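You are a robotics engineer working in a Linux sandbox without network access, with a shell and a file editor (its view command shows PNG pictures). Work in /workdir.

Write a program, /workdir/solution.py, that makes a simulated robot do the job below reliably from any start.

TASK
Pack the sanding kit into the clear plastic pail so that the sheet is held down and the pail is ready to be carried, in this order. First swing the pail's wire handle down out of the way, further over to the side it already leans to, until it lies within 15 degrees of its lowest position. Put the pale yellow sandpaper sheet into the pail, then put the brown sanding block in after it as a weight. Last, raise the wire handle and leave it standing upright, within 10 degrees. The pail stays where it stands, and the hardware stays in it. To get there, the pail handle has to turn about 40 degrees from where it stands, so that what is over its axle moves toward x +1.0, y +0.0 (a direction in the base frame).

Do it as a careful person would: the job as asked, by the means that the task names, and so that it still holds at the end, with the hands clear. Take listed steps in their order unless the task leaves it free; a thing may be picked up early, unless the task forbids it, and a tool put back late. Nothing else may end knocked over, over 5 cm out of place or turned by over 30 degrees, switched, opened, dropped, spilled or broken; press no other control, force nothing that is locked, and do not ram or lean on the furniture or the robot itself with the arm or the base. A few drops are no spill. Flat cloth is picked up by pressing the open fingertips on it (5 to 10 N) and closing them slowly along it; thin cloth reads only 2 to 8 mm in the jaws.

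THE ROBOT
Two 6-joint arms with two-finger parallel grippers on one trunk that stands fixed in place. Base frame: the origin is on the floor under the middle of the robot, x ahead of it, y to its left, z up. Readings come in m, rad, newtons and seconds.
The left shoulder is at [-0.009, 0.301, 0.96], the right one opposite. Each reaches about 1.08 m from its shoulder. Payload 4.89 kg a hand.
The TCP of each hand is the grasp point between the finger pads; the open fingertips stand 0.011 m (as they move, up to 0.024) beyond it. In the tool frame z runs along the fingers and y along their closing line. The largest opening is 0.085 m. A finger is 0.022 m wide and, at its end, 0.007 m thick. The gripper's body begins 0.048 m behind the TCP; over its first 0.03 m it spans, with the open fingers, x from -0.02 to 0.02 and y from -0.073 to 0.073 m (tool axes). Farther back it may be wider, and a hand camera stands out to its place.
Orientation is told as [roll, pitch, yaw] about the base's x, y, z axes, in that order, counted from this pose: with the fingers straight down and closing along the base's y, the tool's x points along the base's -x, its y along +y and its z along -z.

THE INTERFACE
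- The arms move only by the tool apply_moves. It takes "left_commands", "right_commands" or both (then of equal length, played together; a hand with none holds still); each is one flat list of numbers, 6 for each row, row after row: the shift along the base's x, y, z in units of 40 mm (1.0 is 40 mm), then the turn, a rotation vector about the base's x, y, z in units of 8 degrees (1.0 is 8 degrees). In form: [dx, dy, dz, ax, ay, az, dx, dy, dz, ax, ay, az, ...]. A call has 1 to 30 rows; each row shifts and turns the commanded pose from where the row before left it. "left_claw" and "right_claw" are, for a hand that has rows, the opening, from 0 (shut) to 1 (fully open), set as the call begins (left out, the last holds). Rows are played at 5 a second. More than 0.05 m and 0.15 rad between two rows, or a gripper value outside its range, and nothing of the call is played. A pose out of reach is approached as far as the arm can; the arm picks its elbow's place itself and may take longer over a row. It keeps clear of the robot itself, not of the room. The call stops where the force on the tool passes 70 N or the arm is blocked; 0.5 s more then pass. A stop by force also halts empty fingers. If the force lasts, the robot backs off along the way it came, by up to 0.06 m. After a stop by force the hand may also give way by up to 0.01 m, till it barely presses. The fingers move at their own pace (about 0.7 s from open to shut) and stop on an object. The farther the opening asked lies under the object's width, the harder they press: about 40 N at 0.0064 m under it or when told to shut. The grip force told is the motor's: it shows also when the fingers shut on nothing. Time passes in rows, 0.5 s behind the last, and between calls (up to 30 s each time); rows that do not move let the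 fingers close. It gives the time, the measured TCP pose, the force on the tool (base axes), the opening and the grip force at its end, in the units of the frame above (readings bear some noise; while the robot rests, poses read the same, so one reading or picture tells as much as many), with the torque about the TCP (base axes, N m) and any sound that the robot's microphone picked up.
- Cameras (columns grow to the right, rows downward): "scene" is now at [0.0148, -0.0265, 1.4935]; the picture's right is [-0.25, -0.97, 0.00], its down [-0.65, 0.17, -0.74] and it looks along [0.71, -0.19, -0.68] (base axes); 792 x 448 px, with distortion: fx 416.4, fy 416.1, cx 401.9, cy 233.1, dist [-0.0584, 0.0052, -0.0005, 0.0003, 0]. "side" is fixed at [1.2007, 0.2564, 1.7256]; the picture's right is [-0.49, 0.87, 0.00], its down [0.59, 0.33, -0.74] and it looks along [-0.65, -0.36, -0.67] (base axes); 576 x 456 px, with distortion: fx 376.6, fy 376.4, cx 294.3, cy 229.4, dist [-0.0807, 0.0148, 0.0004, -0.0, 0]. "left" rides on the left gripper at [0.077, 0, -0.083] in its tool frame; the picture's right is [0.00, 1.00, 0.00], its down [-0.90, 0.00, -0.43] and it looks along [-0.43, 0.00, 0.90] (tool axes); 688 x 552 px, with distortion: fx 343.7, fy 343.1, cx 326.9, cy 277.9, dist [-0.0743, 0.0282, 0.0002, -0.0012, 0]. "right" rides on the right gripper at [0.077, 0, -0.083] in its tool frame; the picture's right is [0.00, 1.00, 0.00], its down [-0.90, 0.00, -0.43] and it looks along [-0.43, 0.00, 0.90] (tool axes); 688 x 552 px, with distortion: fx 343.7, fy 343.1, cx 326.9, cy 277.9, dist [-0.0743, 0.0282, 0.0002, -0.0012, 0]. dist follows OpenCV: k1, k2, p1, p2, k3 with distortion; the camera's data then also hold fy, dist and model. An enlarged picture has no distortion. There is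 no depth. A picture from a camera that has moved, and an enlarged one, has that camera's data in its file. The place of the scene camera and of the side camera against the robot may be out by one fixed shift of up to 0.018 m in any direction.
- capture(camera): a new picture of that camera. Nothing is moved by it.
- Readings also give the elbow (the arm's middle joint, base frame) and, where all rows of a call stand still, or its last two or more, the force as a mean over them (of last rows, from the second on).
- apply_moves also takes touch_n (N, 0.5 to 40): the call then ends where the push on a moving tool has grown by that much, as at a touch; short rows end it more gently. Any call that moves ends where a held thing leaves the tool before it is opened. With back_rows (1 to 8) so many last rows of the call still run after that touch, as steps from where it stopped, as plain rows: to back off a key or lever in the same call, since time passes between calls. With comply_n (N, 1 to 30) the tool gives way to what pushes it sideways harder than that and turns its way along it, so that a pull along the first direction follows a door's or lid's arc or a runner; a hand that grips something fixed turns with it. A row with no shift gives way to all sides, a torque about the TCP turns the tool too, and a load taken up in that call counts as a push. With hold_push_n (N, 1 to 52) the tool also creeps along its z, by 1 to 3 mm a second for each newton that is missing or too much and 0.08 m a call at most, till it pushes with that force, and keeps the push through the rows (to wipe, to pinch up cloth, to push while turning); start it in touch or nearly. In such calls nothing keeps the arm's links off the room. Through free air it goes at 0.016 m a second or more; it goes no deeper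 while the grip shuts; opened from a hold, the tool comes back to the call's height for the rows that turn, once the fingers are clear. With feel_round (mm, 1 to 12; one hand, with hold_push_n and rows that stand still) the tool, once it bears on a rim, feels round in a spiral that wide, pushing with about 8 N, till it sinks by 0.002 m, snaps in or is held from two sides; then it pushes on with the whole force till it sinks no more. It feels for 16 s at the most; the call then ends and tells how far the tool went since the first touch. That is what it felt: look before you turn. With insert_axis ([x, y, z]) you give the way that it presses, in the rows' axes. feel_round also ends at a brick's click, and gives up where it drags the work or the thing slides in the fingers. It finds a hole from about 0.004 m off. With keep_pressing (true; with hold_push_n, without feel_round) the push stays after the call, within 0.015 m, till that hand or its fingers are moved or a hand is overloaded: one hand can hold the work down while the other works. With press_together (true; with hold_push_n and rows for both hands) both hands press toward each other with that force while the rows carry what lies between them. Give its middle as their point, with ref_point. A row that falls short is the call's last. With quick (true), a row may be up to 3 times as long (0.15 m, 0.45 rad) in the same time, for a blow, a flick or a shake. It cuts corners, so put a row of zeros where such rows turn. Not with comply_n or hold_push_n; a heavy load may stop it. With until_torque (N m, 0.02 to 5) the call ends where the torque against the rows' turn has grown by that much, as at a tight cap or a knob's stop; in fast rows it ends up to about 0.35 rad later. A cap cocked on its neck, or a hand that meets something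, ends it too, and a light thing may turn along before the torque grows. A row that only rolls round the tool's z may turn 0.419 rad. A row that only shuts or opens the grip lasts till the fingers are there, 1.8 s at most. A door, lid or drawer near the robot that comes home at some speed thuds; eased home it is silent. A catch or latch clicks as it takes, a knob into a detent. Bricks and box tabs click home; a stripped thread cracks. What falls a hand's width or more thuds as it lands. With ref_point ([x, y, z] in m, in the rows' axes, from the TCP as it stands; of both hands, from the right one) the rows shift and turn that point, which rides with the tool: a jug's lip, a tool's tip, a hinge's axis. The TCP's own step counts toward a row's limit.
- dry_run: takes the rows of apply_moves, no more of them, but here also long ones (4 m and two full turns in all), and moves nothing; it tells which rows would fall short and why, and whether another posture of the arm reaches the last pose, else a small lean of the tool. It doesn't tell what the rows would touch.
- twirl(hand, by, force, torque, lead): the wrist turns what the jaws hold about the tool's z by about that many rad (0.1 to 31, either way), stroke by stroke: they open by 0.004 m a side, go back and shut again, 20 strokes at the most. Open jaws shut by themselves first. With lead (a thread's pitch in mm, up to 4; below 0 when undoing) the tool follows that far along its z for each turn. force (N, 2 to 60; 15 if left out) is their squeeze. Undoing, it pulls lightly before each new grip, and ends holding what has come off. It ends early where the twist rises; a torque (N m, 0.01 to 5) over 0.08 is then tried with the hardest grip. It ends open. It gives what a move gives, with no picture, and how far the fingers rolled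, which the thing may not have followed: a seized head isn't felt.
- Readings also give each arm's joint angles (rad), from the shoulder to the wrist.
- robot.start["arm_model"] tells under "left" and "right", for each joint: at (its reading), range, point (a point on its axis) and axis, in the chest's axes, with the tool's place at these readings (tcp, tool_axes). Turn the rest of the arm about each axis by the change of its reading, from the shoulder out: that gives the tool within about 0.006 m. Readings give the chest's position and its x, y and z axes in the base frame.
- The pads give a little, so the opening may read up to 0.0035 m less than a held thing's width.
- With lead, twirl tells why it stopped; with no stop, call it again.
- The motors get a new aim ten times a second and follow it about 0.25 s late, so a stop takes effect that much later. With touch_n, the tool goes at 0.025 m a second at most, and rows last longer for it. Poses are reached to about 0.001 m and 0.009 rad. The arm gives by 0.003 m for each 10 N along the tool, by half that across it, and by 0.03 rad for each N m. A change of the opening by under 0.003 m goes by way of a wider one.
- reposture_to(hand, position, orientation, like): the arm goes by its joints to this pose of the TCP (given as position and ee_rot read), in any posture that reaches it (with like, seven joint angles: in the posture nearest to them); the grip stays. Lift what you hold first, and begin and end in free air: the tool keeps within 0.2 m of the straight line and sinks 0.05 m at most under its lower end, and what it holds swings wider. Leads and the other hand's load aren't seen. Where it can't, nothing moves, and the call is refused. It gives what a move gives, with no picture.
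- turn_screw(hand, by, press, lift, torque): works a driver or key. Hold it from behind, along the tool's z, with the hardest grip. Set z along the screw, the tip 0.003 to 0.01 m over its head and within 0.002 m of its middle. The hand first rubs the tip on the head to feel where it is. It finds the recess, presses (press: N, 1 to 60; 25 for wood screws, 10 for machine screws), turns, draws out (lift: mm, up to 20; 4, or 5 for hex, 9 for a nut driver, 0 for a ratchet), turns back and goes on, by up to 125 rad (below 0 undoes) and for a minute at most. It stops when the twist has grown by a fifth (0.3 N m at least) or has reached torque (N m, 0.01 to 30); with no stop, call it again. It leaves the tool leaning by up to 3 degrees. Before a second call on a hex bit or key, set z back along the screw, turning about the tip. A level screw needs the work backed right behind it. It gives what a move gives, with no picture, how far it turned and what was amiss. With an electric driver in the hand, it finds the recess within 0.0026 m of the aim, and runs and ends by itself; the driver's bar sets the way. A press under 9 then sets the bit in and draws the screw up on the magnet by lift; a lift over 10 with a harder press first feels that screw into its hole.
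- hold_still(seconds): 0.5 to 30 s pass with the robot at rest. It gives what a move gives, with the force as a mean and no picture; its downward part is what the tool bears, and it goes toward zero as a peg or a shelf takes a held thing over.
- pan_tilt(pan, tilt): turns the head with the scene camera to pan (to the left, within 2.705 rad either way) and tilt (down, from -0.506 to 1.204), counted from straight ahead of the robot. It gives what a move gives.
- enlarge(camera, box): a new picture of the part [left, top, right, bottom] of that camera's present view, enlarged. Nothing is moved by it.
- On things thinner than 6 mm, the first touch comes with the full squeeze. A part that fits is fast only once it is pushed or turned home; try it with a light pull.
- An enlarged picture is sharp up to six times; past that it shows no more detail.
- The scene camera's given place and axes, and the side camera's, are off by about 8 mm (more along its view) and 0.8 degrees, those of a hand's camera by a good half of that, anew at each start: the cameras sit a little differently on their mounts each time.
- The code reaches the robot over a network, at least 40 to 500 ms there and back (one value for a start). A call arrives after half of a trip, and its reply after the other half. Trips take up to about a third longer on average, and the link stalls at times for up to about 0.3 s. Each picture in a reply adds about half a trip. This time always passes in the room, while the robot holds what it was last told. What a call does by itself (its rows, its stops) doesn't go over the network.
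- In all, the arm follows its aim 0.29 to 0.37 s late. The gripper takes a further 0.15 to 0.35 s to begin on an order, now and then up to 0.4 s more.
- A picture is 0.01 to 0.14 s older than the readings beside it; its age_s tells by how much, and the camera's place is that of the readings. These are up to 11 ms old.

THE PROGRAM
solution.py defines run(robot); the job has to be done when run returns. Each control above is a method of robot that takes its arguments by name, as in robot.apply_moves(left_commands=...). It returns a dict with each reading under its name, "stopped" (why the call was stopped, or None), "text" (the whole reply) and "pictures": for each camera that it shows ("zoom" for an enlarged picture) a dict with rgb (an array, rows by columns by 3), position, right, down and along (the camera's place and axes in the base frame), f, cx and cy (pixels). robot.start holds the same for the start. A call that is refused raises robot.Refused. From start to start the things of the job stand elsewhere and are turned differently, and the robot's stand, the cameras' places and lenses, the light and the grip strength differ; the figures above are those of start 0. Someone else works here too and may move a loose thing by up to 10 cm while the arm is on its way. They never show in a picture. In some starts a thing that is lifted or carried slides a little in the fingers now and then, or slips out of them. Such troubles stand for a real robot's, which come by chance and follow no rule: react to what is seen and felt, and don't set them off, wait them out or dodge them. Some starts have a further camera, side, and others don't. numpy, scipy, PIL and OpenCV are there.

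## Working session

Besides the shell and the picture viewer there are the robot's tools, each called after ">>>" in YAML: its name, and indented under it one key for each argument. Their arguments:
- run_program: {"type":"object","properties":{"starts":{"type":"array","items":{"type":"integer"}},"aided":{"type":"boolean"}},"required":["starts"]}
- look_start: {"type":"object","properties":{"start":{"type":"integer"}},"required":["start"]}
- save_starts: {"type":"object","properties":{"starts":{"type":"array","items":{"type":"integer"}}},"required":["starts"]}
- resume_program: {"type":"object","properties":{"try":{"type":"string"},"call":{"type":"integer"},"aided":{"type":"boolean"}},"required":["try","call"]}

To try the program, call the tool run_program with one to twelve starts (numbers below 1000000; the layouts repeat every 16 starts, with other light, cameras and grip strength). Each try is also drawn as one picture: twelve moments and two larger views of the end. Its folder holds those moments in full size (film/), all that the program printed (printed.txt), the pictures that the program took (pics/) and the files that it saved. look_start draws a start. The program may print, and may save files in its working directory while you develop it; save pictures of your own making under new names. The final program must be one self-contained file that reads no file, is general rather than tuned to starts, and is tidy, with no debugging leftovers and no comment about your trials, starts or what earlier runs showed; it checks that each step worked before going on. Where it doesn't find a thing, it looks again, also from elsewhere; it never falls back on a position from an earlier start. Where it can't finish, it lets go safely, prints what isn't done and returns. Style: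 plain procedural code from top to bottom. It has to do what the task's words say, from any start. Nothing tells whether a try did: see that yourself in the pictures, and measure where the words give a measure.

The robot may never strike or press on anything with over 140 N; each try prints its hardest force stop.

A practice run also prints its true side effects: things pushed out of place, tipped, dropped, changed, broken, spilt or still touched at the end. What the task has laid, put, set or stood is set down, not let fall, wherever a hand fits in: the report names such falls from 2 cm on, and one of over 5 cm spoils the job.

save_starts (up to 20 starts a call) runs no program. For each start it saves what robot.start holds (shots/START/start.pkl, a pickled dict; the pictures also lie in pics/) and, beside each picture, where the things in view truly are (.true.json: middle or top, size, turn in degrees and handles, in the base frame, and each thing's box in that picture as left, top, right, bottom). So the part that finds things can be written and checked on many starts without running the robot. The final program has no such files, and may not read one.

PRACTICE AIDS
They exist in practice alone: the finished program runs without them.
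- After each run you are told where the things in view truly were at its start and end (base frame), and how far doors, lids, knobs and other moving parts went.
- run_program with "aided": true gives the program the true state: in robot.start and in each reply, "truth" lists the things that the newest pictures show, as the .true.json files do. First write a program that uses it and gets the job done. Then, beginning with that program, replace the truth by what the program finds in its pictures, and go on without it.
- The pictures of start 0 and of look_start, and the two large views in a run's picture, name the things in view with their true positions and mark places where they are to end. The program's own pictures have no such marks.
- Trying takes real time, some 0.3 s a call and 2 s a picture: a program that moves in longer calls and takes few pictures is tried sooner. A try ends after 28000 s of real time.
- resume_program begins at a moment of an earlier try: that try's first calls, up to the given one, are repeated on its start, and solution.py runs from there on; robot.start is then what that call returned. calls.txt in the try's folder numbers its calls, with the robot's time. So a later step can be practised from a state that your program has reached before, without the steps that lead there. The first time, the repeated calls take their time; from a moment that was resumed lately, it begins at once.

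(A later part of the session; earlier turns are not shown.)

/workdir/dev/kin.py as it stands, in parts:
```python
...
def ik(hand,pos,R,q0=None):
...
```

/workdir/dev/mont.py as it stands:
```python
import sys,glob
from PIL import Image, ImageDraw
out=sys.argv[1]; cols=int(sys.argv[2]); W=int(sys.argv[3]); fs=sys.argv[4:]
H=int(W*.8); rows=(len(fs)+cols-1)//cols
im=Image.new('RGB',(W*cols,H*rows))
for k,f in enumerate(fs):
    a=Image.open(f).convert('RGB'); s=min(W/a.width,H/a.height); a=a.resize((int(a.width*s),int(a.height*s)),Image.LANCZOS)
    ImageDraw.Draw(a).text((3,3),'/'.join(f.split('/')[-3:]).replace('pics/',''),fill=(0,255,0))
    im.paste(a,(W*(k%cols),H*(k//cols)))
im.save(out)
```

>>> resume_program:
  try: "006_start0"
  call: 37
  aided: true

```text
start 0: the program ran to its end; ended at 131 s after 29 calls; force stops 0; side effects: none; picture: runs/007_start0/film.png
truly, at the start (base frame, m): pail handle middle [0.642, -0.247, 1.203], turned to 35.0 degrees (shut -80.0, open 80.0); sandpaper sheet middle [0.94, 0.02, 0.9]; clear pail middle [0.57, -0.245, 1.012], turned 88.0 degrees; sanding block middle [0.635, 0.11, 0.915], turned 176.0 degrees
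truly, at the end (base frame, m): pail handle middle [0.695, -0.249, 1.122], turned to 80.0 degrees (shut -80.0, open 80.0); sandpaper sheet middle [0.575, -0.23, 0.918]; clear pail middle [0.571, -0.245, 1.012], turned 88.0 degrees; sanding block middle [0.726, 0.134, 0.915], turned -156.0 degrees; coach bolt middle [0.517, -0.204, 0.916], turned 82.0 degrees; angle bracket middle [0.539, -0.304, 0.934], turned 110.0 degrees; coach bolt middle [0.62, -0.287, 0.916], turned 100.0 degrees; hinge middle [0.6, -0.182, 0.907], turned 100.0 degrees; two-faced mallet middle [0.656, -0.085, 0.921], turned 166.0 degrees; number 3 battery pack middle [0.57, -0.445, 0.925], turned -170.0 degrees; number 2 battery pack middle [0.475, -0.535, 0.925], turned 95.0 degrees; number 1 battery pack middle [0.65, -0.535, 0.925], turned 172.0 degrees; water pump pliers middle [0.574, -0.624, 0.908], turned 170.0 degrees
truly, parts that move: pail handle turns from -80 (shut) to 80 (open) degrees: 35 at the start, 35 to 80 on the way, 80 at the end; tape measure lock slides from 0 (shut) to 10 (open) mm: 0 at the start, 0 to 0 on the way, 0 at the end; tape measure hook slides from 0 (shut) to 1000 (open) mm: -0 at the start, -0 to -0 on the way, -0 at the end
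p_z': [0.9, 0.93]}
    in 80.0 [0.571, -0.245, 1.012] 88.0 0
0.945 t 109.3 p [0.5711, -0.2309, 0.9447] rot [-0.1 -0.2 87.9] F [-0.6, -0.3, -1.0] M [-0.01, -0.01, 0.0] open 0.0428 0.0 stop None
0.94 {'name': 'sanding block', 'centre': [0.726, 0.134, 0.915], 'size': [0.11, 0.062, 0.03], 'yaw': -156.0, 'tilt': 0, 'foot_top_z': [0.9, 0.93]}
    in 80.0 [0.571, -0.245, 1.012] 88.0 0
0.938 t 112.2 p [0.5712, -0.2299, 0.9389] rot [-0.1 -0.2 87.9] F [0.0, -0.6, 0.5] M [0.04, -0.02, 0.03] open 0.0428 0.1 stop None
0.94 {'name': 'sanding block', 'centre': [0.726, 0.134, 0.915], 'size': [0.11, 0.062, 0.03], 'yaw': -156.0, 'tilt': 0, 'foot_top_z': [0.9, 0.93]}
    in 80.0 [0.571, -0.245, 1.012] 88.0 0
0.932 t 115.1 p [0.5706, -0.2295, 0.9317] rot [ 0.1  0.3 87.9] F [0.0, -0.8, -0.2] M [-0.01, 0.01, 0.04] open 0.0428 0.0 stop None
0.941 {'name': 'sanding block', 'centre': [0.726, 0.134, 0.915], 'size': [0.11, 0.062, 0.03], 'yaw': -156.0, 'tilt': 0, 'foot_top_z': [0.9, 0.93]}
    in 80.0 [0.571, -0.245, 1.012] 88.0 0
0.925 t 117.5 p [0.5709, -0.2295, 0.9295] rot [-0.1  0.2 88. ] F [-0.1, 0.3, 0.6] M [0.01, -0.05, -0.01] open 0.0435 0.5 stop stopped in row 3 (left hand): the force on the tool changed by as much as was asked; the commanded pose now lies on the row's line, as far along as the tool got
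0.941 {'name': 'sanding block', 'centre': [0.726, 0.134, 0.915], 'size': [0.11, 0.062, 0.03], 'yaw': -156.0, 'tilt': 0, 'foot_top_z': [0.9, 0.93]}
    in 80.0 [0.571, -0.245, 1.012] 88.0 0
open t 121.4 p [0.5709, -0.2294, 0.9295] rot [-0.1  0.2 88. ] F [-0.7, 0.3, 0.0] M [0.02, -0.02, 0.0] open 0.0754 0.1 stop None
{'name': 'sandpaper sheet', 'centre': [0.575, -0.23, 0.918], 'corners': [[0.539, -0.298, 0.908], [0.598, -0.301, 0.911], [0.618, -0.164, 0.917], [0.542, -0.16, 0.912]], 'top_z': 0.94} {'name': 'sanding block', 'centre': [0.726, 0.134, 0.915], 'size': [0.11, 0.062, 0.03], 'yaw': -156.0, 'tilt': 0, 'foot_top_z': [0.9, 0.93]}
{'name': 'sandpaper sheet', 'centre': [0.575, -0.23, 0.918], 'corners': [[0.539, -0.298, 0.908], [0.598, -0.301, 0.911], [0.618, -0.164, 0.917], [0.542, -0.16, 0.912]], 'top_z': 0.94}
{'name': 'sandpaper sheet', 'centre': [0.575, -0.23, 0.918], 'corners': [[0.539, -0.298, 0.908], [0.598, -0.301, 0.911], [0.618, -0.164, 0.917], [0.542, -0.16, 0.912]], 'top_z': 0.94} {'name': 'sanding block', 'centre': [0.726, 0.134, 0.915], 'size': [0.11, 0.062, 0.03], 'yaw': -156.0, 'tilt': 0, 'foot_top_z': [0.9, 0.93]}
    out 80.0 [0.571, -0.245, 1.012] 88.0 0
```

```bash
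cd /workdir; d=$(ls -d runs/* | tail -1); cut -c1-200 $d/printed.txt | head -16; python3 dev/mont.py m.png 4 400 $(ls $d/pics/*.png | grep -v 000_ | tail -12); tail -3 $d/calls.txt
```

```text
time: 84.6
left_position: [0.5694, -0.229, 1.2001]
left_ee_rot: [-0.003, 0.316, 1.534]
left_wrist_force: [-0.6, 0.6, -0.2]
left_moment: [0.03, -0.01, -0.04]
left_opening: 0.0591
left_gripper_force: 0.
off t 84.6 p [0.4711, -0.4954, 1.2805] rot [ 0.2 -0.2  0. ] F [0.5, -0.2, 0.3] M [0.02, -0.02, 0.0] open 0.0851 0.1 stop None
at t 89.7 p [0.6361, 0.111, 0.9308] rot [ 1.1 -0.3 -4.2] F [0.1, -1.6, 1.9] M [0.11, 0.02, -0.05] open 0.0859 0.2 stop None
grip t 92.1 p [0.6353, 0.1101, 0.9227] rot [-0.1 -0.1 -4.2] F [0.1, -0.6, -0.9] M [-0.01, -0.01, -0.03] open 0.0428 0.1 stop None
over pail t 99.0 p [0.571, -0.2313, 1.1908] rot [ 0.4 15.9 88.4] F [0.1, 0.0, 0.3] M [0.0, 0.05, -0.01] open 0.0428 0.1 stop None
in t 103.3 p [0.5722, -0.2284, 0.975] rot [ 0.   0.2 87.7] F [-0.7, 0.6, 0.1] M [-0.02, -0.02, -0.02] open 0.0428 0.1 stop None
0.955 t 106.3 p [0.5698, -0.2303, 0.9546] rot [ 0.   0.2 88.2] F [0.4, -0.2, 0.1] M [0.02, 0.0, -0.02] open 0.0428 0.1 stop None
0.94 {'name': 'sanding block', 'centre': [0.726, 0.134, 0.915], 'size': [0.11, 0.062, 0.03], 'yaw': -156.0, 'tilt': 0, 'foot_top_z': [0.9, 0.93]}
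    in 80.0 [0.571, -0.245, 1.012] 88.0 0
0.945 t 109.3 p [0.5711, -0.2309, 0.9447] rot [-0.1 -0.2 87.9] F [-0.6, -0.3, -1.0] M [-0.01, -0.01, 0.0] open 0.0428 0.0 stop None
64 128.9 s capture
65 129.5 s enlarge
66 130.2 s enlarge
```

View /workdir/m.png

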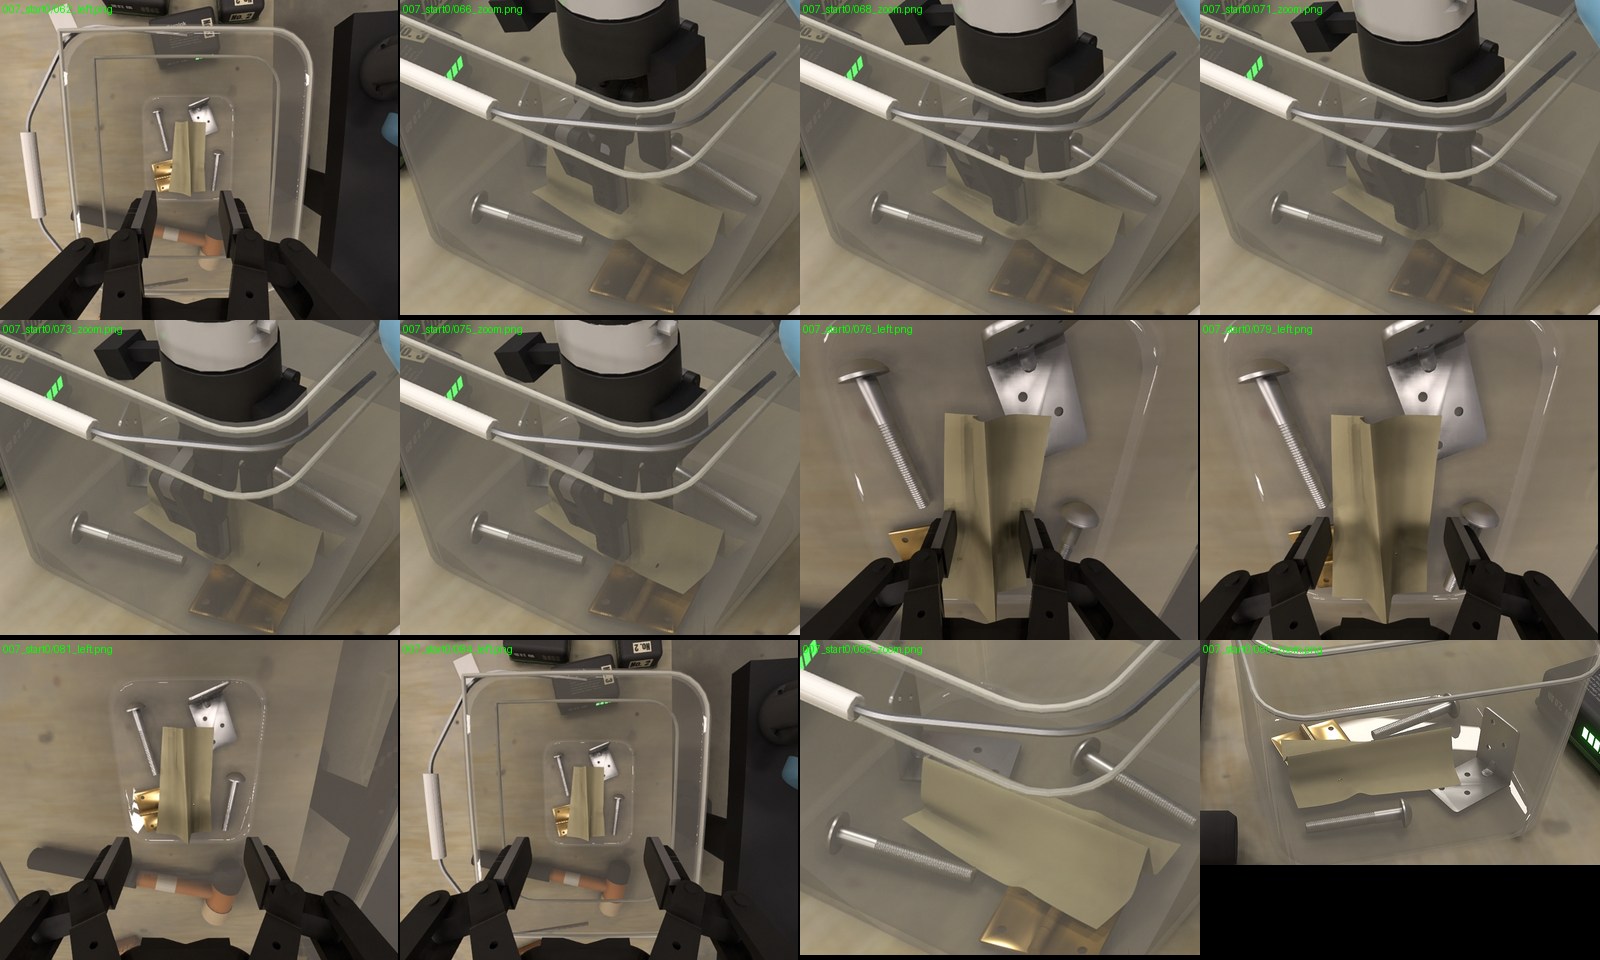

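```bash
cd /workdir; d=runs/007_start0; ls $d/film $d/pics/*.png; sed -n 38,48p $d/calls.txt; python3 dev/mont.py m.png 4 400 $(ls $d/film/*.png | head -8) $(ls $d/pics/*.png | tail -15 | head -4)
```

```text
runs/007_start0/pics/050_left.png
runs/007_start0/pics/053_side.png
runs/007_start0/pics/054_scene.png
runs/007_start0/pics/059_left.png
runs/007_start0/pics/062_left.png
runs/007_start0/pics/066_zoom.png
runs/007_start0/pics/068_zoom.png
runs/007_start0/pics/071_zoom.png
runs/007_start0/pics/073_zoom.png
runs/007_start0/pics/075_zoom.png
runs/007_start0/pics/076_left.png
runs/007_start0/pics/079_left.png
runs/007_start0/pics/081_left.png
runs/007_start0/pics/084_left.png
runs/007_start0/pics/085_zoom.png
runs/007_start0/pics/086_zoom.png

runs/007_start0/film:
00_0s.png
01_13s.png
02_24s.png
03_35s.png
04_50s.png
05_61s.png
06_66s.png
07_79s.png
08_90s.png
09_107s.png
10_119s.png
11_131s.png
38 78.5 s hold_still
39 78.9 s capture
40 79.7 s capture
41 84.6 s apply_moves
42 89.7 s apply_moves
43 92.1 s apply_moves
44 92.5 s capture
45 99.0 s apply_moves
46 99.5 s capture
47 103.3 s apply_moves
48 106.3 s apply_moves
```

View /workdir/m.png

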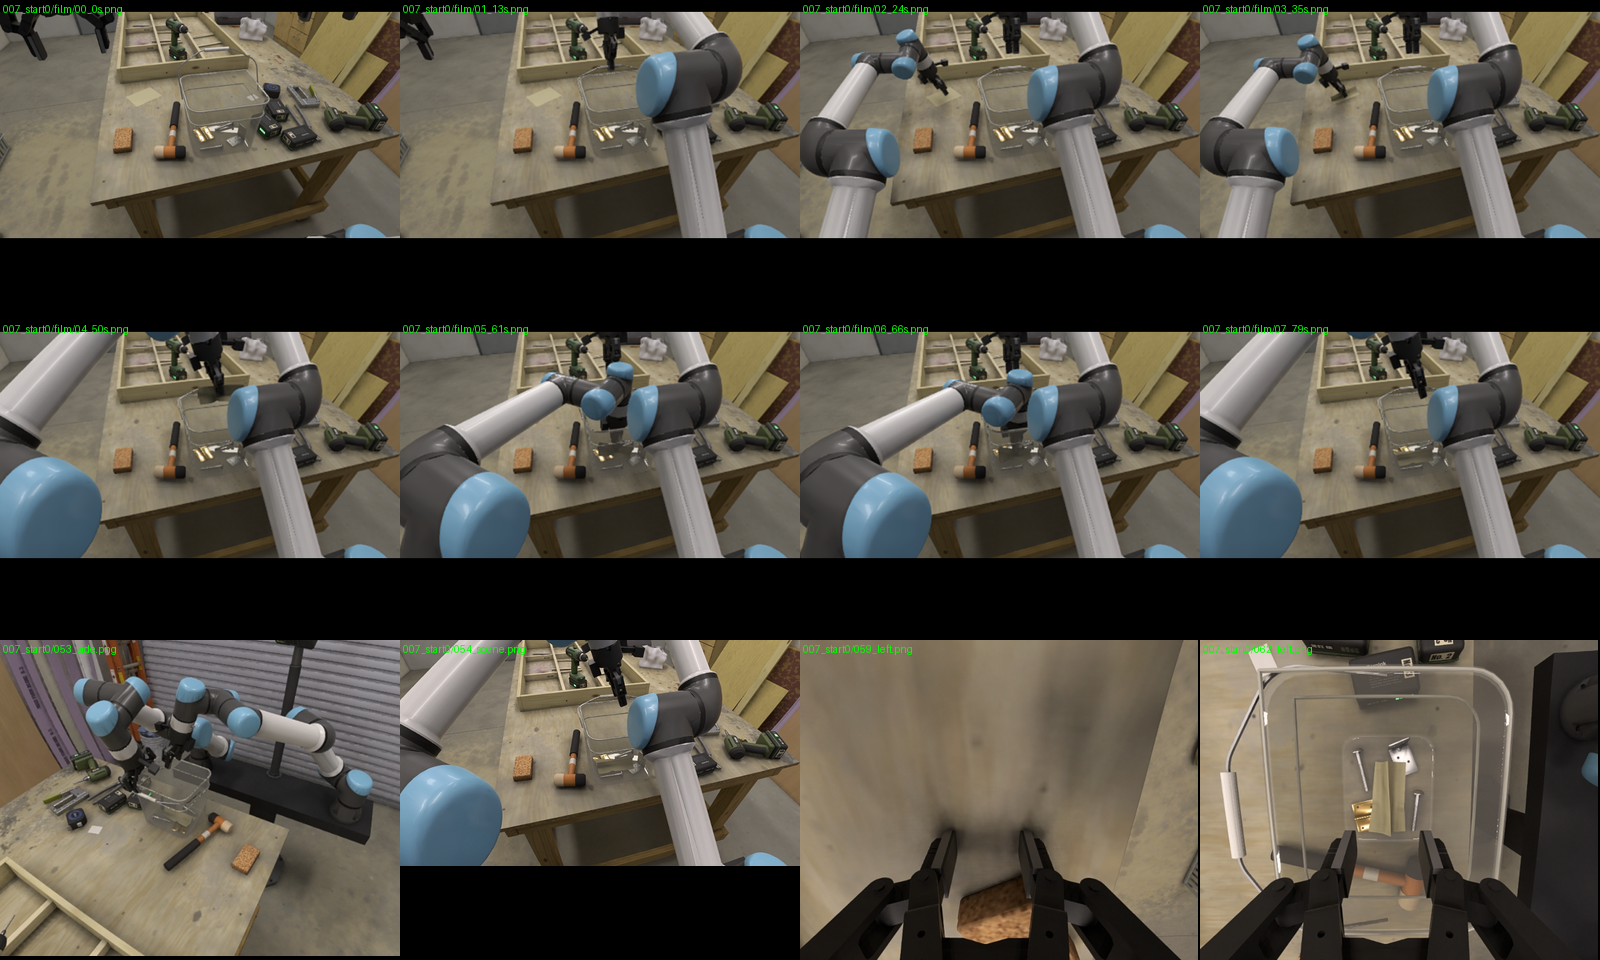

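```bash
cd /workdir; df -h . | tail -1; mkdir -p src; cat > src/a_head.py <<'E'
"""Pack the sanding kit into the pail: handle down, sheet in, block on it, handle up.

Lengths are in m and angles in degrees. A pose is [x, y, z, roll, pitch, yaw].
"""
import itertools

import cv2
import numpy as np
from scipy.optimize import least_squares
from scipy.spatial.transform import Rotation

# The pail. Heights count from the bench; "along" is the direction of the handle's axle.
RIM_ALONG, RIM_ACROSS, RIM_HEIGHT = 0.125, 0.106, 0.2235
AXLE_HEIGHT, HANDLE_RADIUS, HANDLE_LOWEST = 0.200, 0.146, 80.0
SLEEVE_LENGTH, SLEEVE_WIDTH = 0.082, 0.012

# The things to pack.
SHEET = (0.14, 0.11)
BLOCK = (0.11, 0.062, 0.03)

# The robot.
SIDE = {"left": 1, "right": -1}
FULL_OPENING = 0.085
ARM_SPAN, ARM_OFFSET, WRIST_LINK, TOOL_LENGTH = 0.809, 0.127, 0.100, 0.242
WRIST_TURN = 165.0
FINGERS_DOWN = np.diag([-1.0, 1.0, -1.0])
UP = np.array([0.0, 0.0, 1.0])

state = {}


class Trouble(Exception):
    """A step did not go as planned."""

E
cat > src/b_motion.py <<'E'

# ---------------------------------------------------------------- poses and reach

def heading(angle):
    return np.array([np.cos(np.radians(angle)), np.sin(np.radians(angle)), 0.0])


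def bearing(vector):
    return np.degrees(np.arctan2(vector[1], vector[0]))


def wrap(angle, period=360.0):
    return (angle + period / 2) % period - period / 2


def at_height(point, height):
    """The point that lies so high above the bench, over or under the given one."""
    return np.array([point[0], point[1], state["bench"] + height])


def tool_axes(pose):
    return Rotation.from_euler("xyz", pose[3:], degrees=True).as_matrix() @ FINGERS_DOWN


def backed_off(pose, distance):
    return np.r_[pose[:3] - distance * tool_axes(pose)[:, 2], pose[3:]]


def tip_length(opening):
    """How far the fingertips stand beyond the TCP at this opening."""
    return 0.024 - 0.013 * (opening / FULL_OPENING) ** 2.3


def arm_bearing(hand, point):
    """The direction in which the arm lies when its wrist is over the point."""
    out = np.asarray(point[:2]) - state["shoulder"][hand][:2]
    return bearing(out) + SIDE[hand] * np.degrees(np.arcsin(min(1.0, ARM_OFFSET / np.linalg.norm(out))))


def wrist_yaw(hand, point, yaw):
    """The same yaw, counted from the middle of the wrist's range."""
    middle = arm_bearing(hand, point)
    return middle + wrap(yaw - middle)


def in_reach(hand, pose):
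    fingers = tool_axes(pose)[:, 2]
    wrist = pose[:3] - TOOL_LENGTH * fingers
    direction = arm_bearing(hand, wrist)
    link = np.cross(fingers, heading(direction + 90))
    forearm_end = wrist - WRIST_LINK * link / np.linalg.norm(link)
    span = np.sum((forearm_end - state["shoulder"][hand]) ** 2) - ARM_OFFSET ** 2
    return span <= ARM_SPAN ** 2 and abs(wrap(pose[5] - direction)) <= WRIST_TURN


def reaching(hand, point, yaw, pitch=0.0):
    """The pose at this point, leaning outward no more than the arm's length asks for."""
    yaw = wrist_yaw(hand, point, yaw)
    out = heading(bearing(point - state["shoulder"][hand]) - yaw)
    for lean in range(60):
        pose = np.r_[point, lean * out[1], pitch - lean * out[0], yaw]
        if in_reach(hand, pose):
            return pose
    raise Trouble("a place is out of the %s arm's reach" % hand)


# ---------------------------------------------------------------- moving

def pose_of(hand):
    point = np.array(state["reading"][hand + "_position"], float)
    roll, pitch, yaw = np.degrees(state["reading"][hand + "_ee_rot"])
    return np.r_[point, roll, pitch, wrist_yaw(hand, point, yaw)]


def opening_of(hand):
    return state["reading"][hand + "_opening"]


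def rows_through(poses, step):
    """The rows that lead from the first pose through all the others."""
    rows = []
    for start, end in zip(poses, poses[1:]):
        change = end - start
        count = int(max(np.linalg.norm(change[:3]) / step, np.abs(change[3:]).sum() / 8)) + 1
        for i in range(count):
            before, after = start + change * i / count, start + change * (i + 1) / count
            turn = Rotation.from_matrix(tool_axes(after) @ tool_axes(before).T).as_rotvec(degrees=True)
            rows.append(np.r_[change[:3] / count / 0.04, turn / 8])
    return rows


def play(robot, rows, opening=None, **options):
    """Play each hand's rows together; tell why they were stopped, if they were."""
    count = max(len(own) for own in rows.values())
    for first in range(0, count, 30):
        call = dict(options)
        for hand, own in rows.items():
            padded = own + [np.zeros(6)] * (count - len(own))
            call[hand + "_commands"] = np.ravel(padded[first:first + 30]).tolist()
            if opening is not None:
                call[hand + "_claw"] = float(np.clip(opening / FULL_OPENING, 0, 1))
        state["reading"] = robot.apply_moves(**call)
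        if state["reading"]["stopped"]:
            return state["reading"]["stopped"]
    return None


def move(robot, hand, *poses, step=0.04, opening=None):
    """Go through the poses in free air and make sure that the hand arrives."""
    for way in (poses, poses[-1:]):
        stopped = play(robot, {hand: rows_through([pose_of(hand), *way], step)}, opening)
        miss = np.linalg.norm(pose_of(hand)[:3] - poses[-1][:3])
        if stopped or miss > 0.015:
            raise Trouble("the %s hand did not arrive: %s" % (hand, stopped or "it fell short"))
        if miss < 0.002:
            return


def feel(robot, hand, pose, force):
    """Go slowly toward the pose; tell whether something ended the move."""
    return bool(play(robot, {hand: rows_through([pose_of(hand), pose], 0.004)}, touch_n=force))


def set_opening(robot, hand, opening, **options):
    play(robot, {hand: [np.zeros(6)] * 2}, opening, **options)
    return opening_of(hand)

E
cat > dev/chk_reach.py <<'E'
import sys; sys.path.insert(0,'/workdir/dev')
import kin
exec(open('src/a_head.py').read()+open('src/b_motion.py').read())
state['shoulder']={'left':np.array([.06,.42,.96]),'right':np.array([.06,-.42,.96])}
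np.set_printoptions(precision=2,suppress=True)
for h in SIDE:
  for p,y in (((.57,-.23,1.21),88),((.94,.02,.92),118),((.94,.02,1.0),-62),((.7,-.25,1.3),-90),((.8,-.07,1.21),100)):
    P=reaching(h,np.array(p),y); q,e=kin.ik(h,P[:3],tool_axes(P)); print(h,P,q,round(e,4))
E
python3 dev/chk_reach.py
```

```text
/dev/vda        252G  1.5G   80G   2% /
left [ 0.57 -0.23  1.21 -9.02 10.71 88.  ] [0.73 0.79 0.   0.36 1.39 1.53 2.29] 0.0
left [  0.94   0.02   0.92 -10.36  13.48 118.  ] [0.28 1.22 0.   0.32 1.83 1.53 2.36] 0.0
left [  0.94   0.02   1.    13.41 -17.44 -62.  ] [ 0.27  1.13  0.    0.33  1.83  1.52 -0.76] 0.0
left [  0.7   -0.25   1.3   31.77 -33.26 -90.  ] [ 0.65  0.83  0.    0.33  1.94  1.52 -0.73] 0.0
left [  0.8   -0.07   1.21 -18.13  17.21 100.  ] [0.42 0.86 0.   0.32 1.61 1.51 2.22] 0.0
right [ 0.57 -0.23  1.21 -0.    0.   88.  ] [ 0.11  0.1   0.    1.3   1.39  1.57 -1.43] 0.0
right [  0.94   0.02   0.92 -20.99   0.53 118.  ] [ 0.31  1.24  0.    0.3   1.9   1.52 -1.74] 0.0
right [  0.94   0.02   1.    25.99  -0.65 -62.  ] [0.31 1.15 0.   0.32 1.92 1.5  1.41] 0.0
right [  0.7   -0.25   1.3    0.     0.   -90.  ] [0.06 0.56 0.   0.41 0.97 1.57 1.63] 0.0
right [  0.8   -0.07   1.21 -11.57  -3.17 100.  ] [ 0.27  0.8   0.    0.31  1.32  1.54 -1.47] 0.0
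```

```bash
cd /workdir; cat > src/c_camera.py <<'E'

# ---------------------------------------------------------------- cameras

def camera_axes(picture):
    return np.c_[picture["right"], picture["down"], picture["along"]]


def project(picture, points):
    """Pixel columns and rows of the points; far outside the picture for points not in view."""
    local = (points - picture["position"]) @ camera_axes(picture)
    x, y = np.moveaxis(local[..., :2] / np.maximum(local[..., 2:], 1e-3), -1, 0)
    k1, k2, p1, p2, k3 = picture["dist"]
    r2 = np.minimum(x * x + y * y, 2.5)
    gain = 1 + r2 * (k1 + r2 * (k2 + r2 * k3))
    column = picture["cx"] + picture["f"] * (x * gain + 2 * p1 * x * y + p2 * (r2 + 2 * x * x))
    row = picture["cy"] + picture["fy"] * (y * gain + 2 * p2 * x * y + p1 * (r2 + 2 * y * y))
    return np.where(r2 < 2.5, column, -1e3).astype(np.float32), np.where(r2 < 2.5, row, -1e3).astype(np.float32)


def sight_lines(picture, pixels):
    """Unit directions, in the camera's axes, of these pixels."""
    matrix = np.array([[picture["f"], 0, picture["cx"]], [0, picture["fy"], picture["cy"]], [0, 0, 1.0]])
    flat = cv2.undistortPoints(np.asarray(pixels, float).reshape(-1, 1, 2), matrix, np.asarray(picture["dist"], float))
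    lines = np.c_[flat.reshape(-1, 2), np.ones(len(flat))]
    return lines / np.linalg.norm(lines, axis=1, keepdims=True)


def free_of_fingers(picture, pose, opening):
    """The pixels of a hand's picture that its own gripper does not cover."""
    height, width = picture["rgb"].shape[:2]
    pixels = np.stack(np.meshgrid(np.arange(0, width, 4), np.arange(0, height, 4)), -1)
    axes = tool_axes(pose)
    lines = sight_lines(picture, pixels) @ camera_axes(picture).T @ axes
    eye = (picture["position"] - pose[:3]) @ axes
    covered = np.zeros(len(lines), bool)
    for face in (-0.013, 0.013):
        hit = eye + lines * ((face - eye[0]) / np.minimum(lines[:, :1], -1e-3))
        beside, ahead = np.abs(hit[:, 1]) - opening / 2, hit[:, 2] - tip_length(opening)
        covered |= (ahead < 0.003) & (beside > -0.003) & (beside < 0.016 - 1.5 * ahead) | (hit[:, 2] < -0.04)
    free = (~covered).reshape(pixels.shape[:2]).astype(np.uint8)
    return cv2.resize(free, (width, height), interpolation=cv2.INTER_NEAREST)


def remounted(picture, mount):
    """The picture's data with its camera turned and shifted on its mount."""
    axes = camera_axes(picture)
    turned = axes @ Rotation.from_rotvec(mount[:3]).as_matrix()
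    return dict(picture, position=picture["position"] + axes @ mount[3:],
                right=turned[:, 0], down=turned[:, 1], along=turned[:, 2])


def look(robot, hand):
    """A new picture from a hand's camera, corrected for the way it sits on its mount."""
    picture = remounted(robot.capture(camera=hand)["pictures"][hand], state["mount"][hand])
    return dict(picture, free=free_of_fingers(picture, pose_of(hand), opening_of(hand)))


def matched_features(pictures):
    """For each pair of pictures, the sight lines to the features that both show."""
    sift = cv2.SIFT_create(1500, contrastThreshold=0.012, enable_precise_upscale=True)
    features = []
    for picture in pictures:
        points, looks = sift.detectAndCompute(cv2.cvtColor(picture["rgb"], cv2.COLOR_RGB2GRAY), picture["free"])
        if len(points) < 10:
            raise Trouble("a hand's camera shows too little")
        features.append((sight_lines(picture, [p.pt for p in points]), np.sqrt(looks / looks.sum(1, keepdims=True))))
    pairs = []
    for i, j in itertools.combinations(range(len(pictures)), 2):
        nearest = cv2.BFMatcher().knnMatch(features[i][1], features[j][1], k=2)
        clear = [best for best, second in nearest if best.distance < 0.75 * second.distance]
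        pairs.append((i, j, features[i][0][[m.queryIdx for m in clear]], features[j][0][[m.trainIdx for m in clear]]))
    return pairs


def crossings(pictures, pairs, mount):
    """By how many pixels the matched sight lines miss each other, and where they cross."""
    pictures = [remounted(picture, mount) for picture in pictures]
    misses, points = [], []
    for i, j, first, second in pairs:
        first, second = first @ camera_axes(pictures[i]).T, second @ camera_axes(pictures[j]).T
        base = pictures[j]["position"] - pictures[i]["position"]
        normal, plane_1, plane_2 = np.cross(first, second), np.cross(base, first), np.cross(base, second)
        misses.append(normal @ base * pictures[i]["f"] / np.sqrt((plane_1 ** 2 + plane_2 ** 2).sum(1)))
        depth = (plane_2 * normal).sum(1) / (normal ** 2).sum(1)
        points.append(pictures[i]["position"] + depth[:, None] * first)
    return np.concatenate(misses), np.concatenate(points)


def calibrate(pictures):
    """The mount that makes one camera's pictures agree, and the points that they show."""
    pairs = matched_features(pictures)
    mount, spread = np.zeros(6), np.array([0.008] * 3 + [0.005] * 3)
    for gate in (15.0, 4.0, 1.5):
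        kept = np.abs(crossings(pictures, pairs, mount)[0]) < gate
        mount = least_squares(lambda m: np.r_[crossings(pictures, pairs, m)[0][kept], 0.4 * m / spread],
                              mount, x_scale=spread, loss="soft_l1", f_scale=gate / 4).x
    misses, points = crossings(pictures, pairs, mount)
    return mount, points[np.abs(misses) < 0.7]


def bench_height(points):
    """The height of the level, over the floor, on which the points spread widest."""
    def cells(height):
        return len(np.unique(np.round(points[np.abs(points[:, 2] - height) < 0.003, :2] / 0.03), axis=0))
    height = max(np.arange(0.5, 1.1, 0.002), key=cells)
    if cells(height) < 8:
        raise Trouble("the bench top was not made out")
    return np.median(points[np.abs(points[:, 2] - height) < 0.005, 2])

E
cat > dev/stubs.py <<'E'

import pickle
TRUE = {}
LOG = []
class Spy:
    def __init__(self, robot):
        self.r = robot; self.start = robot.start; self.Refused = robot.Refused
        self.learn(robot.start)
    def learn(self, reply):
        for t in reply.get('truth') or []:
            TRUE[t['name']] = t
    def __getattr__(self, name):
        def call(**kw):
            reply = getattr(self.r, name)(**kw)
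            self.learn(reply)
            if name == 'apply_moves':
                h = 'left' if 'left_commands' in kw else 'right'
                print('  t%.1f %s n%d %s p%s r%s F%s o%.4f g%.0f %s %s' % (reply['time'], h[0], len(kw[h + '_commands']) // 6, {k: round(v, 2) for k, v in kw.items() if 'commands' not in k}, reply[h + '_position'],
                      np.round(np.degrees(reply[h + '_ee_rot']), 1).tolist(), reply[h + '_wrist_force'], reply[h + '_opening'], reply[h + '_gripper_force'], (reply['stopped'] or '')[:110], reply.get('sound', '')))
            return reply
        return call
_look = look
def look(robot, hand):
    import sys
    pic = _look(robot, hand)
    f = sys._getframe(1)
    tag = f.f_code.co_name + '<' + f.f_back.f_code.co_name
    n = len(LOG); LOG.append(tag)
    print('  look', n, hand, tag, {k[:9]: (t['centre'], t.get('now', t.get('yaw'))) for k, t in TRUE.items() if k[:4] in ('pail', 'sand', 'clea')})
    with open('look_%02d.pkl' % n, 'wb') as fh:
        pickle.dump(dict(pic=pic, tag=tag, hand=hand, truth=dict(TRUE), pose=pose_of(hand), opening=opening_of(hand), bench=state.get('bench'), mount=state['mount'][hand]), fh)
    return pic
_run = run
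def run(robot):
    _run(Spy(robot))
E
cat > dev/truthfind.py <<'E'

def find_pail(pictures, near=None):
    h = TRUE['pail handle']
    return dict(centre=at_height(h['pivot'], 0), out=bearing(h['axis']) - 90, angle=h['now'])
def find_sheet(pictures, near=None):
    t = TRUE['sandpaper sheet']; c = np.array(t['corners']); e = max([c[1] - c[0], c[2] - c[1]], key=np.linalg.norm)
    return dict(centre=at_height(t['centre'], 0), yaw=bearing(e))
def find_block(pictures, near=None):
    t = TRUE['sanding block']
    return dict(centre=at_height(t['centre'], 0), yaw=t['yaw'], size=BLOCK)
E
cat > src/e_task.py <<'E'

# ---------------------------------------------------------------- the job

def survey(robot):
    pictures = {hand: [look(robot, hand)] for hand in SIDE}
    for x, y, z, pitch, yaw in ((0.45, 0.20, 1.34, -15, 0), (0.56, 0.28, 1.35, 18, 0),
                                (0.55, 0.32, 1.33, -5, -60), (0.56, 0.16, 1.35, 15, 60)):
        play(robot, {hand: rows_through([pose_of(hand)] + [np.r_[x, side * y, z, 0, pitch, side * yaw]] * 3, 0.04)
                     for hand, side in SIDE.items()})
        for hand in SIDE:
            pictures[hand].append(look(robot, hand))
    points = []
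    for hand in SIDE:
        state["mount"][hand], seen = calibrate(pictures[hand])
        points.append(seen)
        print(hand, np.degrees(state["mount"][hand][:3]).round(2), (state["mount"][hand][3:] * 1e3).round(1), len(seen))
    state["bench"] = bench_height(np.concatenate(points))
    print('bench', state['bench'])
    return [remounted(picture, state["mount"][hand]) for hand in SIDE for picture in pictures[hand]]


def park(robot, hand):
    move(robot, hand, np.r_[0.42, 0.45 * SIDE[hand], state["bench"] + 0.42, 0, 0, 0])


def sleeve_grip(hand, pail, angle, slant, flip):
    out = heading(pail["out"])
    sleeve = at_height(pail["centre"], AXLE_HEIGHT) + HANDLE_RADIUS * (
        np.sin(np.radians(angle)) * out + np.cos(np.radians(angle)) * UP)
    pose = np.r_[sleeve, flip * (slant - angle), 0, wrist_yaw(hand, sleeve, pail["out"] - 90 * flip)]
    return backed_off(pose, 0.009)


def swing_handle(robot, hand, pail, goal):
    flip = 1
    yaw = pail['out'] - 90
    over = lambda: reaching(hand, at_height(pail["centre"], 0.42) + 0.03 * heading(yaw) + 0.04 * heading(pail['out']), yaw, 15)
    move(robot, hand, over(), opening=FULL_OPENING)
    pail.update(find_pail([look(robot, hand)], pail))
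    for slant in sorted(range(0, 71, 5), key=lambda s: abs(s - 50)):
        arc = [sleeve_grip(hand, pail, angle, slant, flip) for angle in np.linspace(pail["angle"], goal, 20)]
        if all(in_reach(hand, pose) and in_reach(hand, backed_off(pose, 0.04)) for pose in arc):
            break
    print('slant', slant)
    move(robot, hand, backed_off(arc[0], 0.04), opening=0.03)
    look(robot, hand)
    move(robot, hand, arc[0], step=0.01)
    print('sleeve', set_opening(robot, hand, SLEEVE_WIDTH - 0.0035))
    play(robot, {hand: rows_through([pose_of(hand)] + arc[1:], 0.04)})
    set_opening(robot, hand, 0.03)
    move(robot, hand, backed_off(arc[-1], 0.04), step=0.015)
    move(robot, hand, over(), opening=FULL_OPENING)
    pail.update(find_pail([look(robot, hand)], pail))


def pinch_pose(hand, sheet, height):
    options = []
    for quarter in range(4):
        yaw = wrist_yaw(hand, sheet["centre"], sheet["yaw"] + 90 * quarter)
        for pitch in sorted(range(-40, 41), key=abs):
            pose = backed_off(np.r_[sheet["centre"], 0, pitch, yaw], 0.016)
            if in_reach(hand, pose) and in_reach(hand, pose + [0, 0, 0.015, 0, 0, 0]):
                facing_out = np.cos(np.radians(yaw - arm_bearing(hand, pose))) > 0
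                options.append((abs(pitch) + 15 * (quarter % 2) + 8 * facing_out, pose))
                break
    pose = min(options, key=lambda option: option[0])[1]
    return pose if height == 0 else reaching(hand, backed_off(pose, height)[:3], pose[5], pose[4])


def pick_sheet(robot, hand, sheet):
    for height in (0.14, 0.035):
        move(robot, hand, pinch_pose(hand, sheet, height), opening=PINCH)
        sheet = find_sheet([look(robot, hand)], sheet)
    pose = pinch_pose(hand, sheet, 0)
    move(robot, hand, pose + [0, 0, 0.014, 0, 0, 0])
    feel(robot, hand, pose - [0, 0, 0.008, 0, 0, 0], 4)
    for opening in np.r_[np.arange(PINCH - 0.012, 0.006, -0.012), 0]:
        set_opening(robot, hand, opening, hold_push_n=7)
    set_opening(robot, hand, 0)
    move(robot, hand, pinch_pose(hand, sheet, 0.06), step=0.02)
    look(robot, hand)


def pick_block(robot, hand, block):
    for height in (0.2, 0.06, 0.06):
        yaw = min((block['yaw'], block['yaw'] + 180), key=lambda y: abs(wrap(y - arm_bearing(hand, block['centre']) - 50 * SIDE[hand])))
        move(robot, hand, reaching(hand, at_height(block["centre"], height), yaw), opening=FULL_OPENING)
        block = find_block([look(robot, hand)], block)
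    feel(robot, hand, reaching(hand, at_height(block["centre"], 0.026), yaw), 5)
    look(robot, hand)
    set_opening(robot, hand, 0.05)
    look(robot, hand)
    move(robot, hand, reaching(hand, at_height(block["centre"], 0.09), yaw), step=0.02)


def shaft(hand, pail, heights):
    yaw = pail['out'] + 90
    return [reaching(hand, at_height(pail["centre"], height) + 0.018 * heading(yaw), yaw, 12 * np.clip((height - 0.22) / 0.09, 0, 1)) for height in heights]


def put_in(robot, hand, pail, lowest, force, opening):
    top = shaft(hand, pail, [0.31])[0]
    beside = top[:3] + 0.28 * heading(bearing(pose_of(hand) - top))
    move(robot, hand, reaching(hand, beside, top[5]), top, step=0.035)
    pail.update(find_pail([look(robot, hand)], pail))
    move(robot, hand, *shaft(hand, pail, [0.31, 0.27, 0.22, 0.17, 0.10]), step=0.025)
    feel(robot, hand, shaft(hand, pail, [lowest])[0], force)
    look(robot, hand)
    set_opening(robot, hand, opening)
    look(robot, hand)
    move(robot, hand, *shaft(hand, pail, [0.10, 0.17]), step=0.025)
    look(robot, hand)
    move(robot, hand, *shaft(hand, pail, [0.22, 0.27, 0.31]), step=0.025)
    set_opening(robot, hand, FULL_OPENING)
    look(robot, hand)


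def run(robot):
    global PINCH
    PINCH = 0.07 if robot.start['left_position'][1] > 0.05 else 0.048
    print('PINCH', PINCH)
    state["reading"] = robot.start
    chest = np.array(robot.start["chest position"])
    state["shoulder"] = {hand: chest + robot.start["arm_model"][hand]["point"][0] for hand in SIDE}
    state["mount"] = {hand: np.zeros(6) for hand in SIDE}
    pictures = survey(robot)
    pail = find_pail(pictures)
    park(robot, 'left')
    swing_handle(robot, 'right', pail, 78)
    park(robot, 'right')
    pick_sheet(robot, 'left', find_sheet(pictures))
    put_in(robot, 'left', pail, 0.042, 3, 0.055)
    move(robot, 'left', reaching('left', at_height(pail['centre'], 0.31) + [0.03, 0.28, 0], 60, 10))
    pick_block(robot, 'left', find_block([look(robot, 'left')]))
    put_in(robot, 'left', pail, 0.025, 5, 0.076)
    park(robot, 'left')
    swing_handle(robot, 'right', pail, 0)
    park(robot, 'right')
E
cat src/a_head.py src/b_motion.py src/c_camera.py dev/truthfind.py src/e_task.py dev/stubs.py > solution.py
```

```text
(no output)
```

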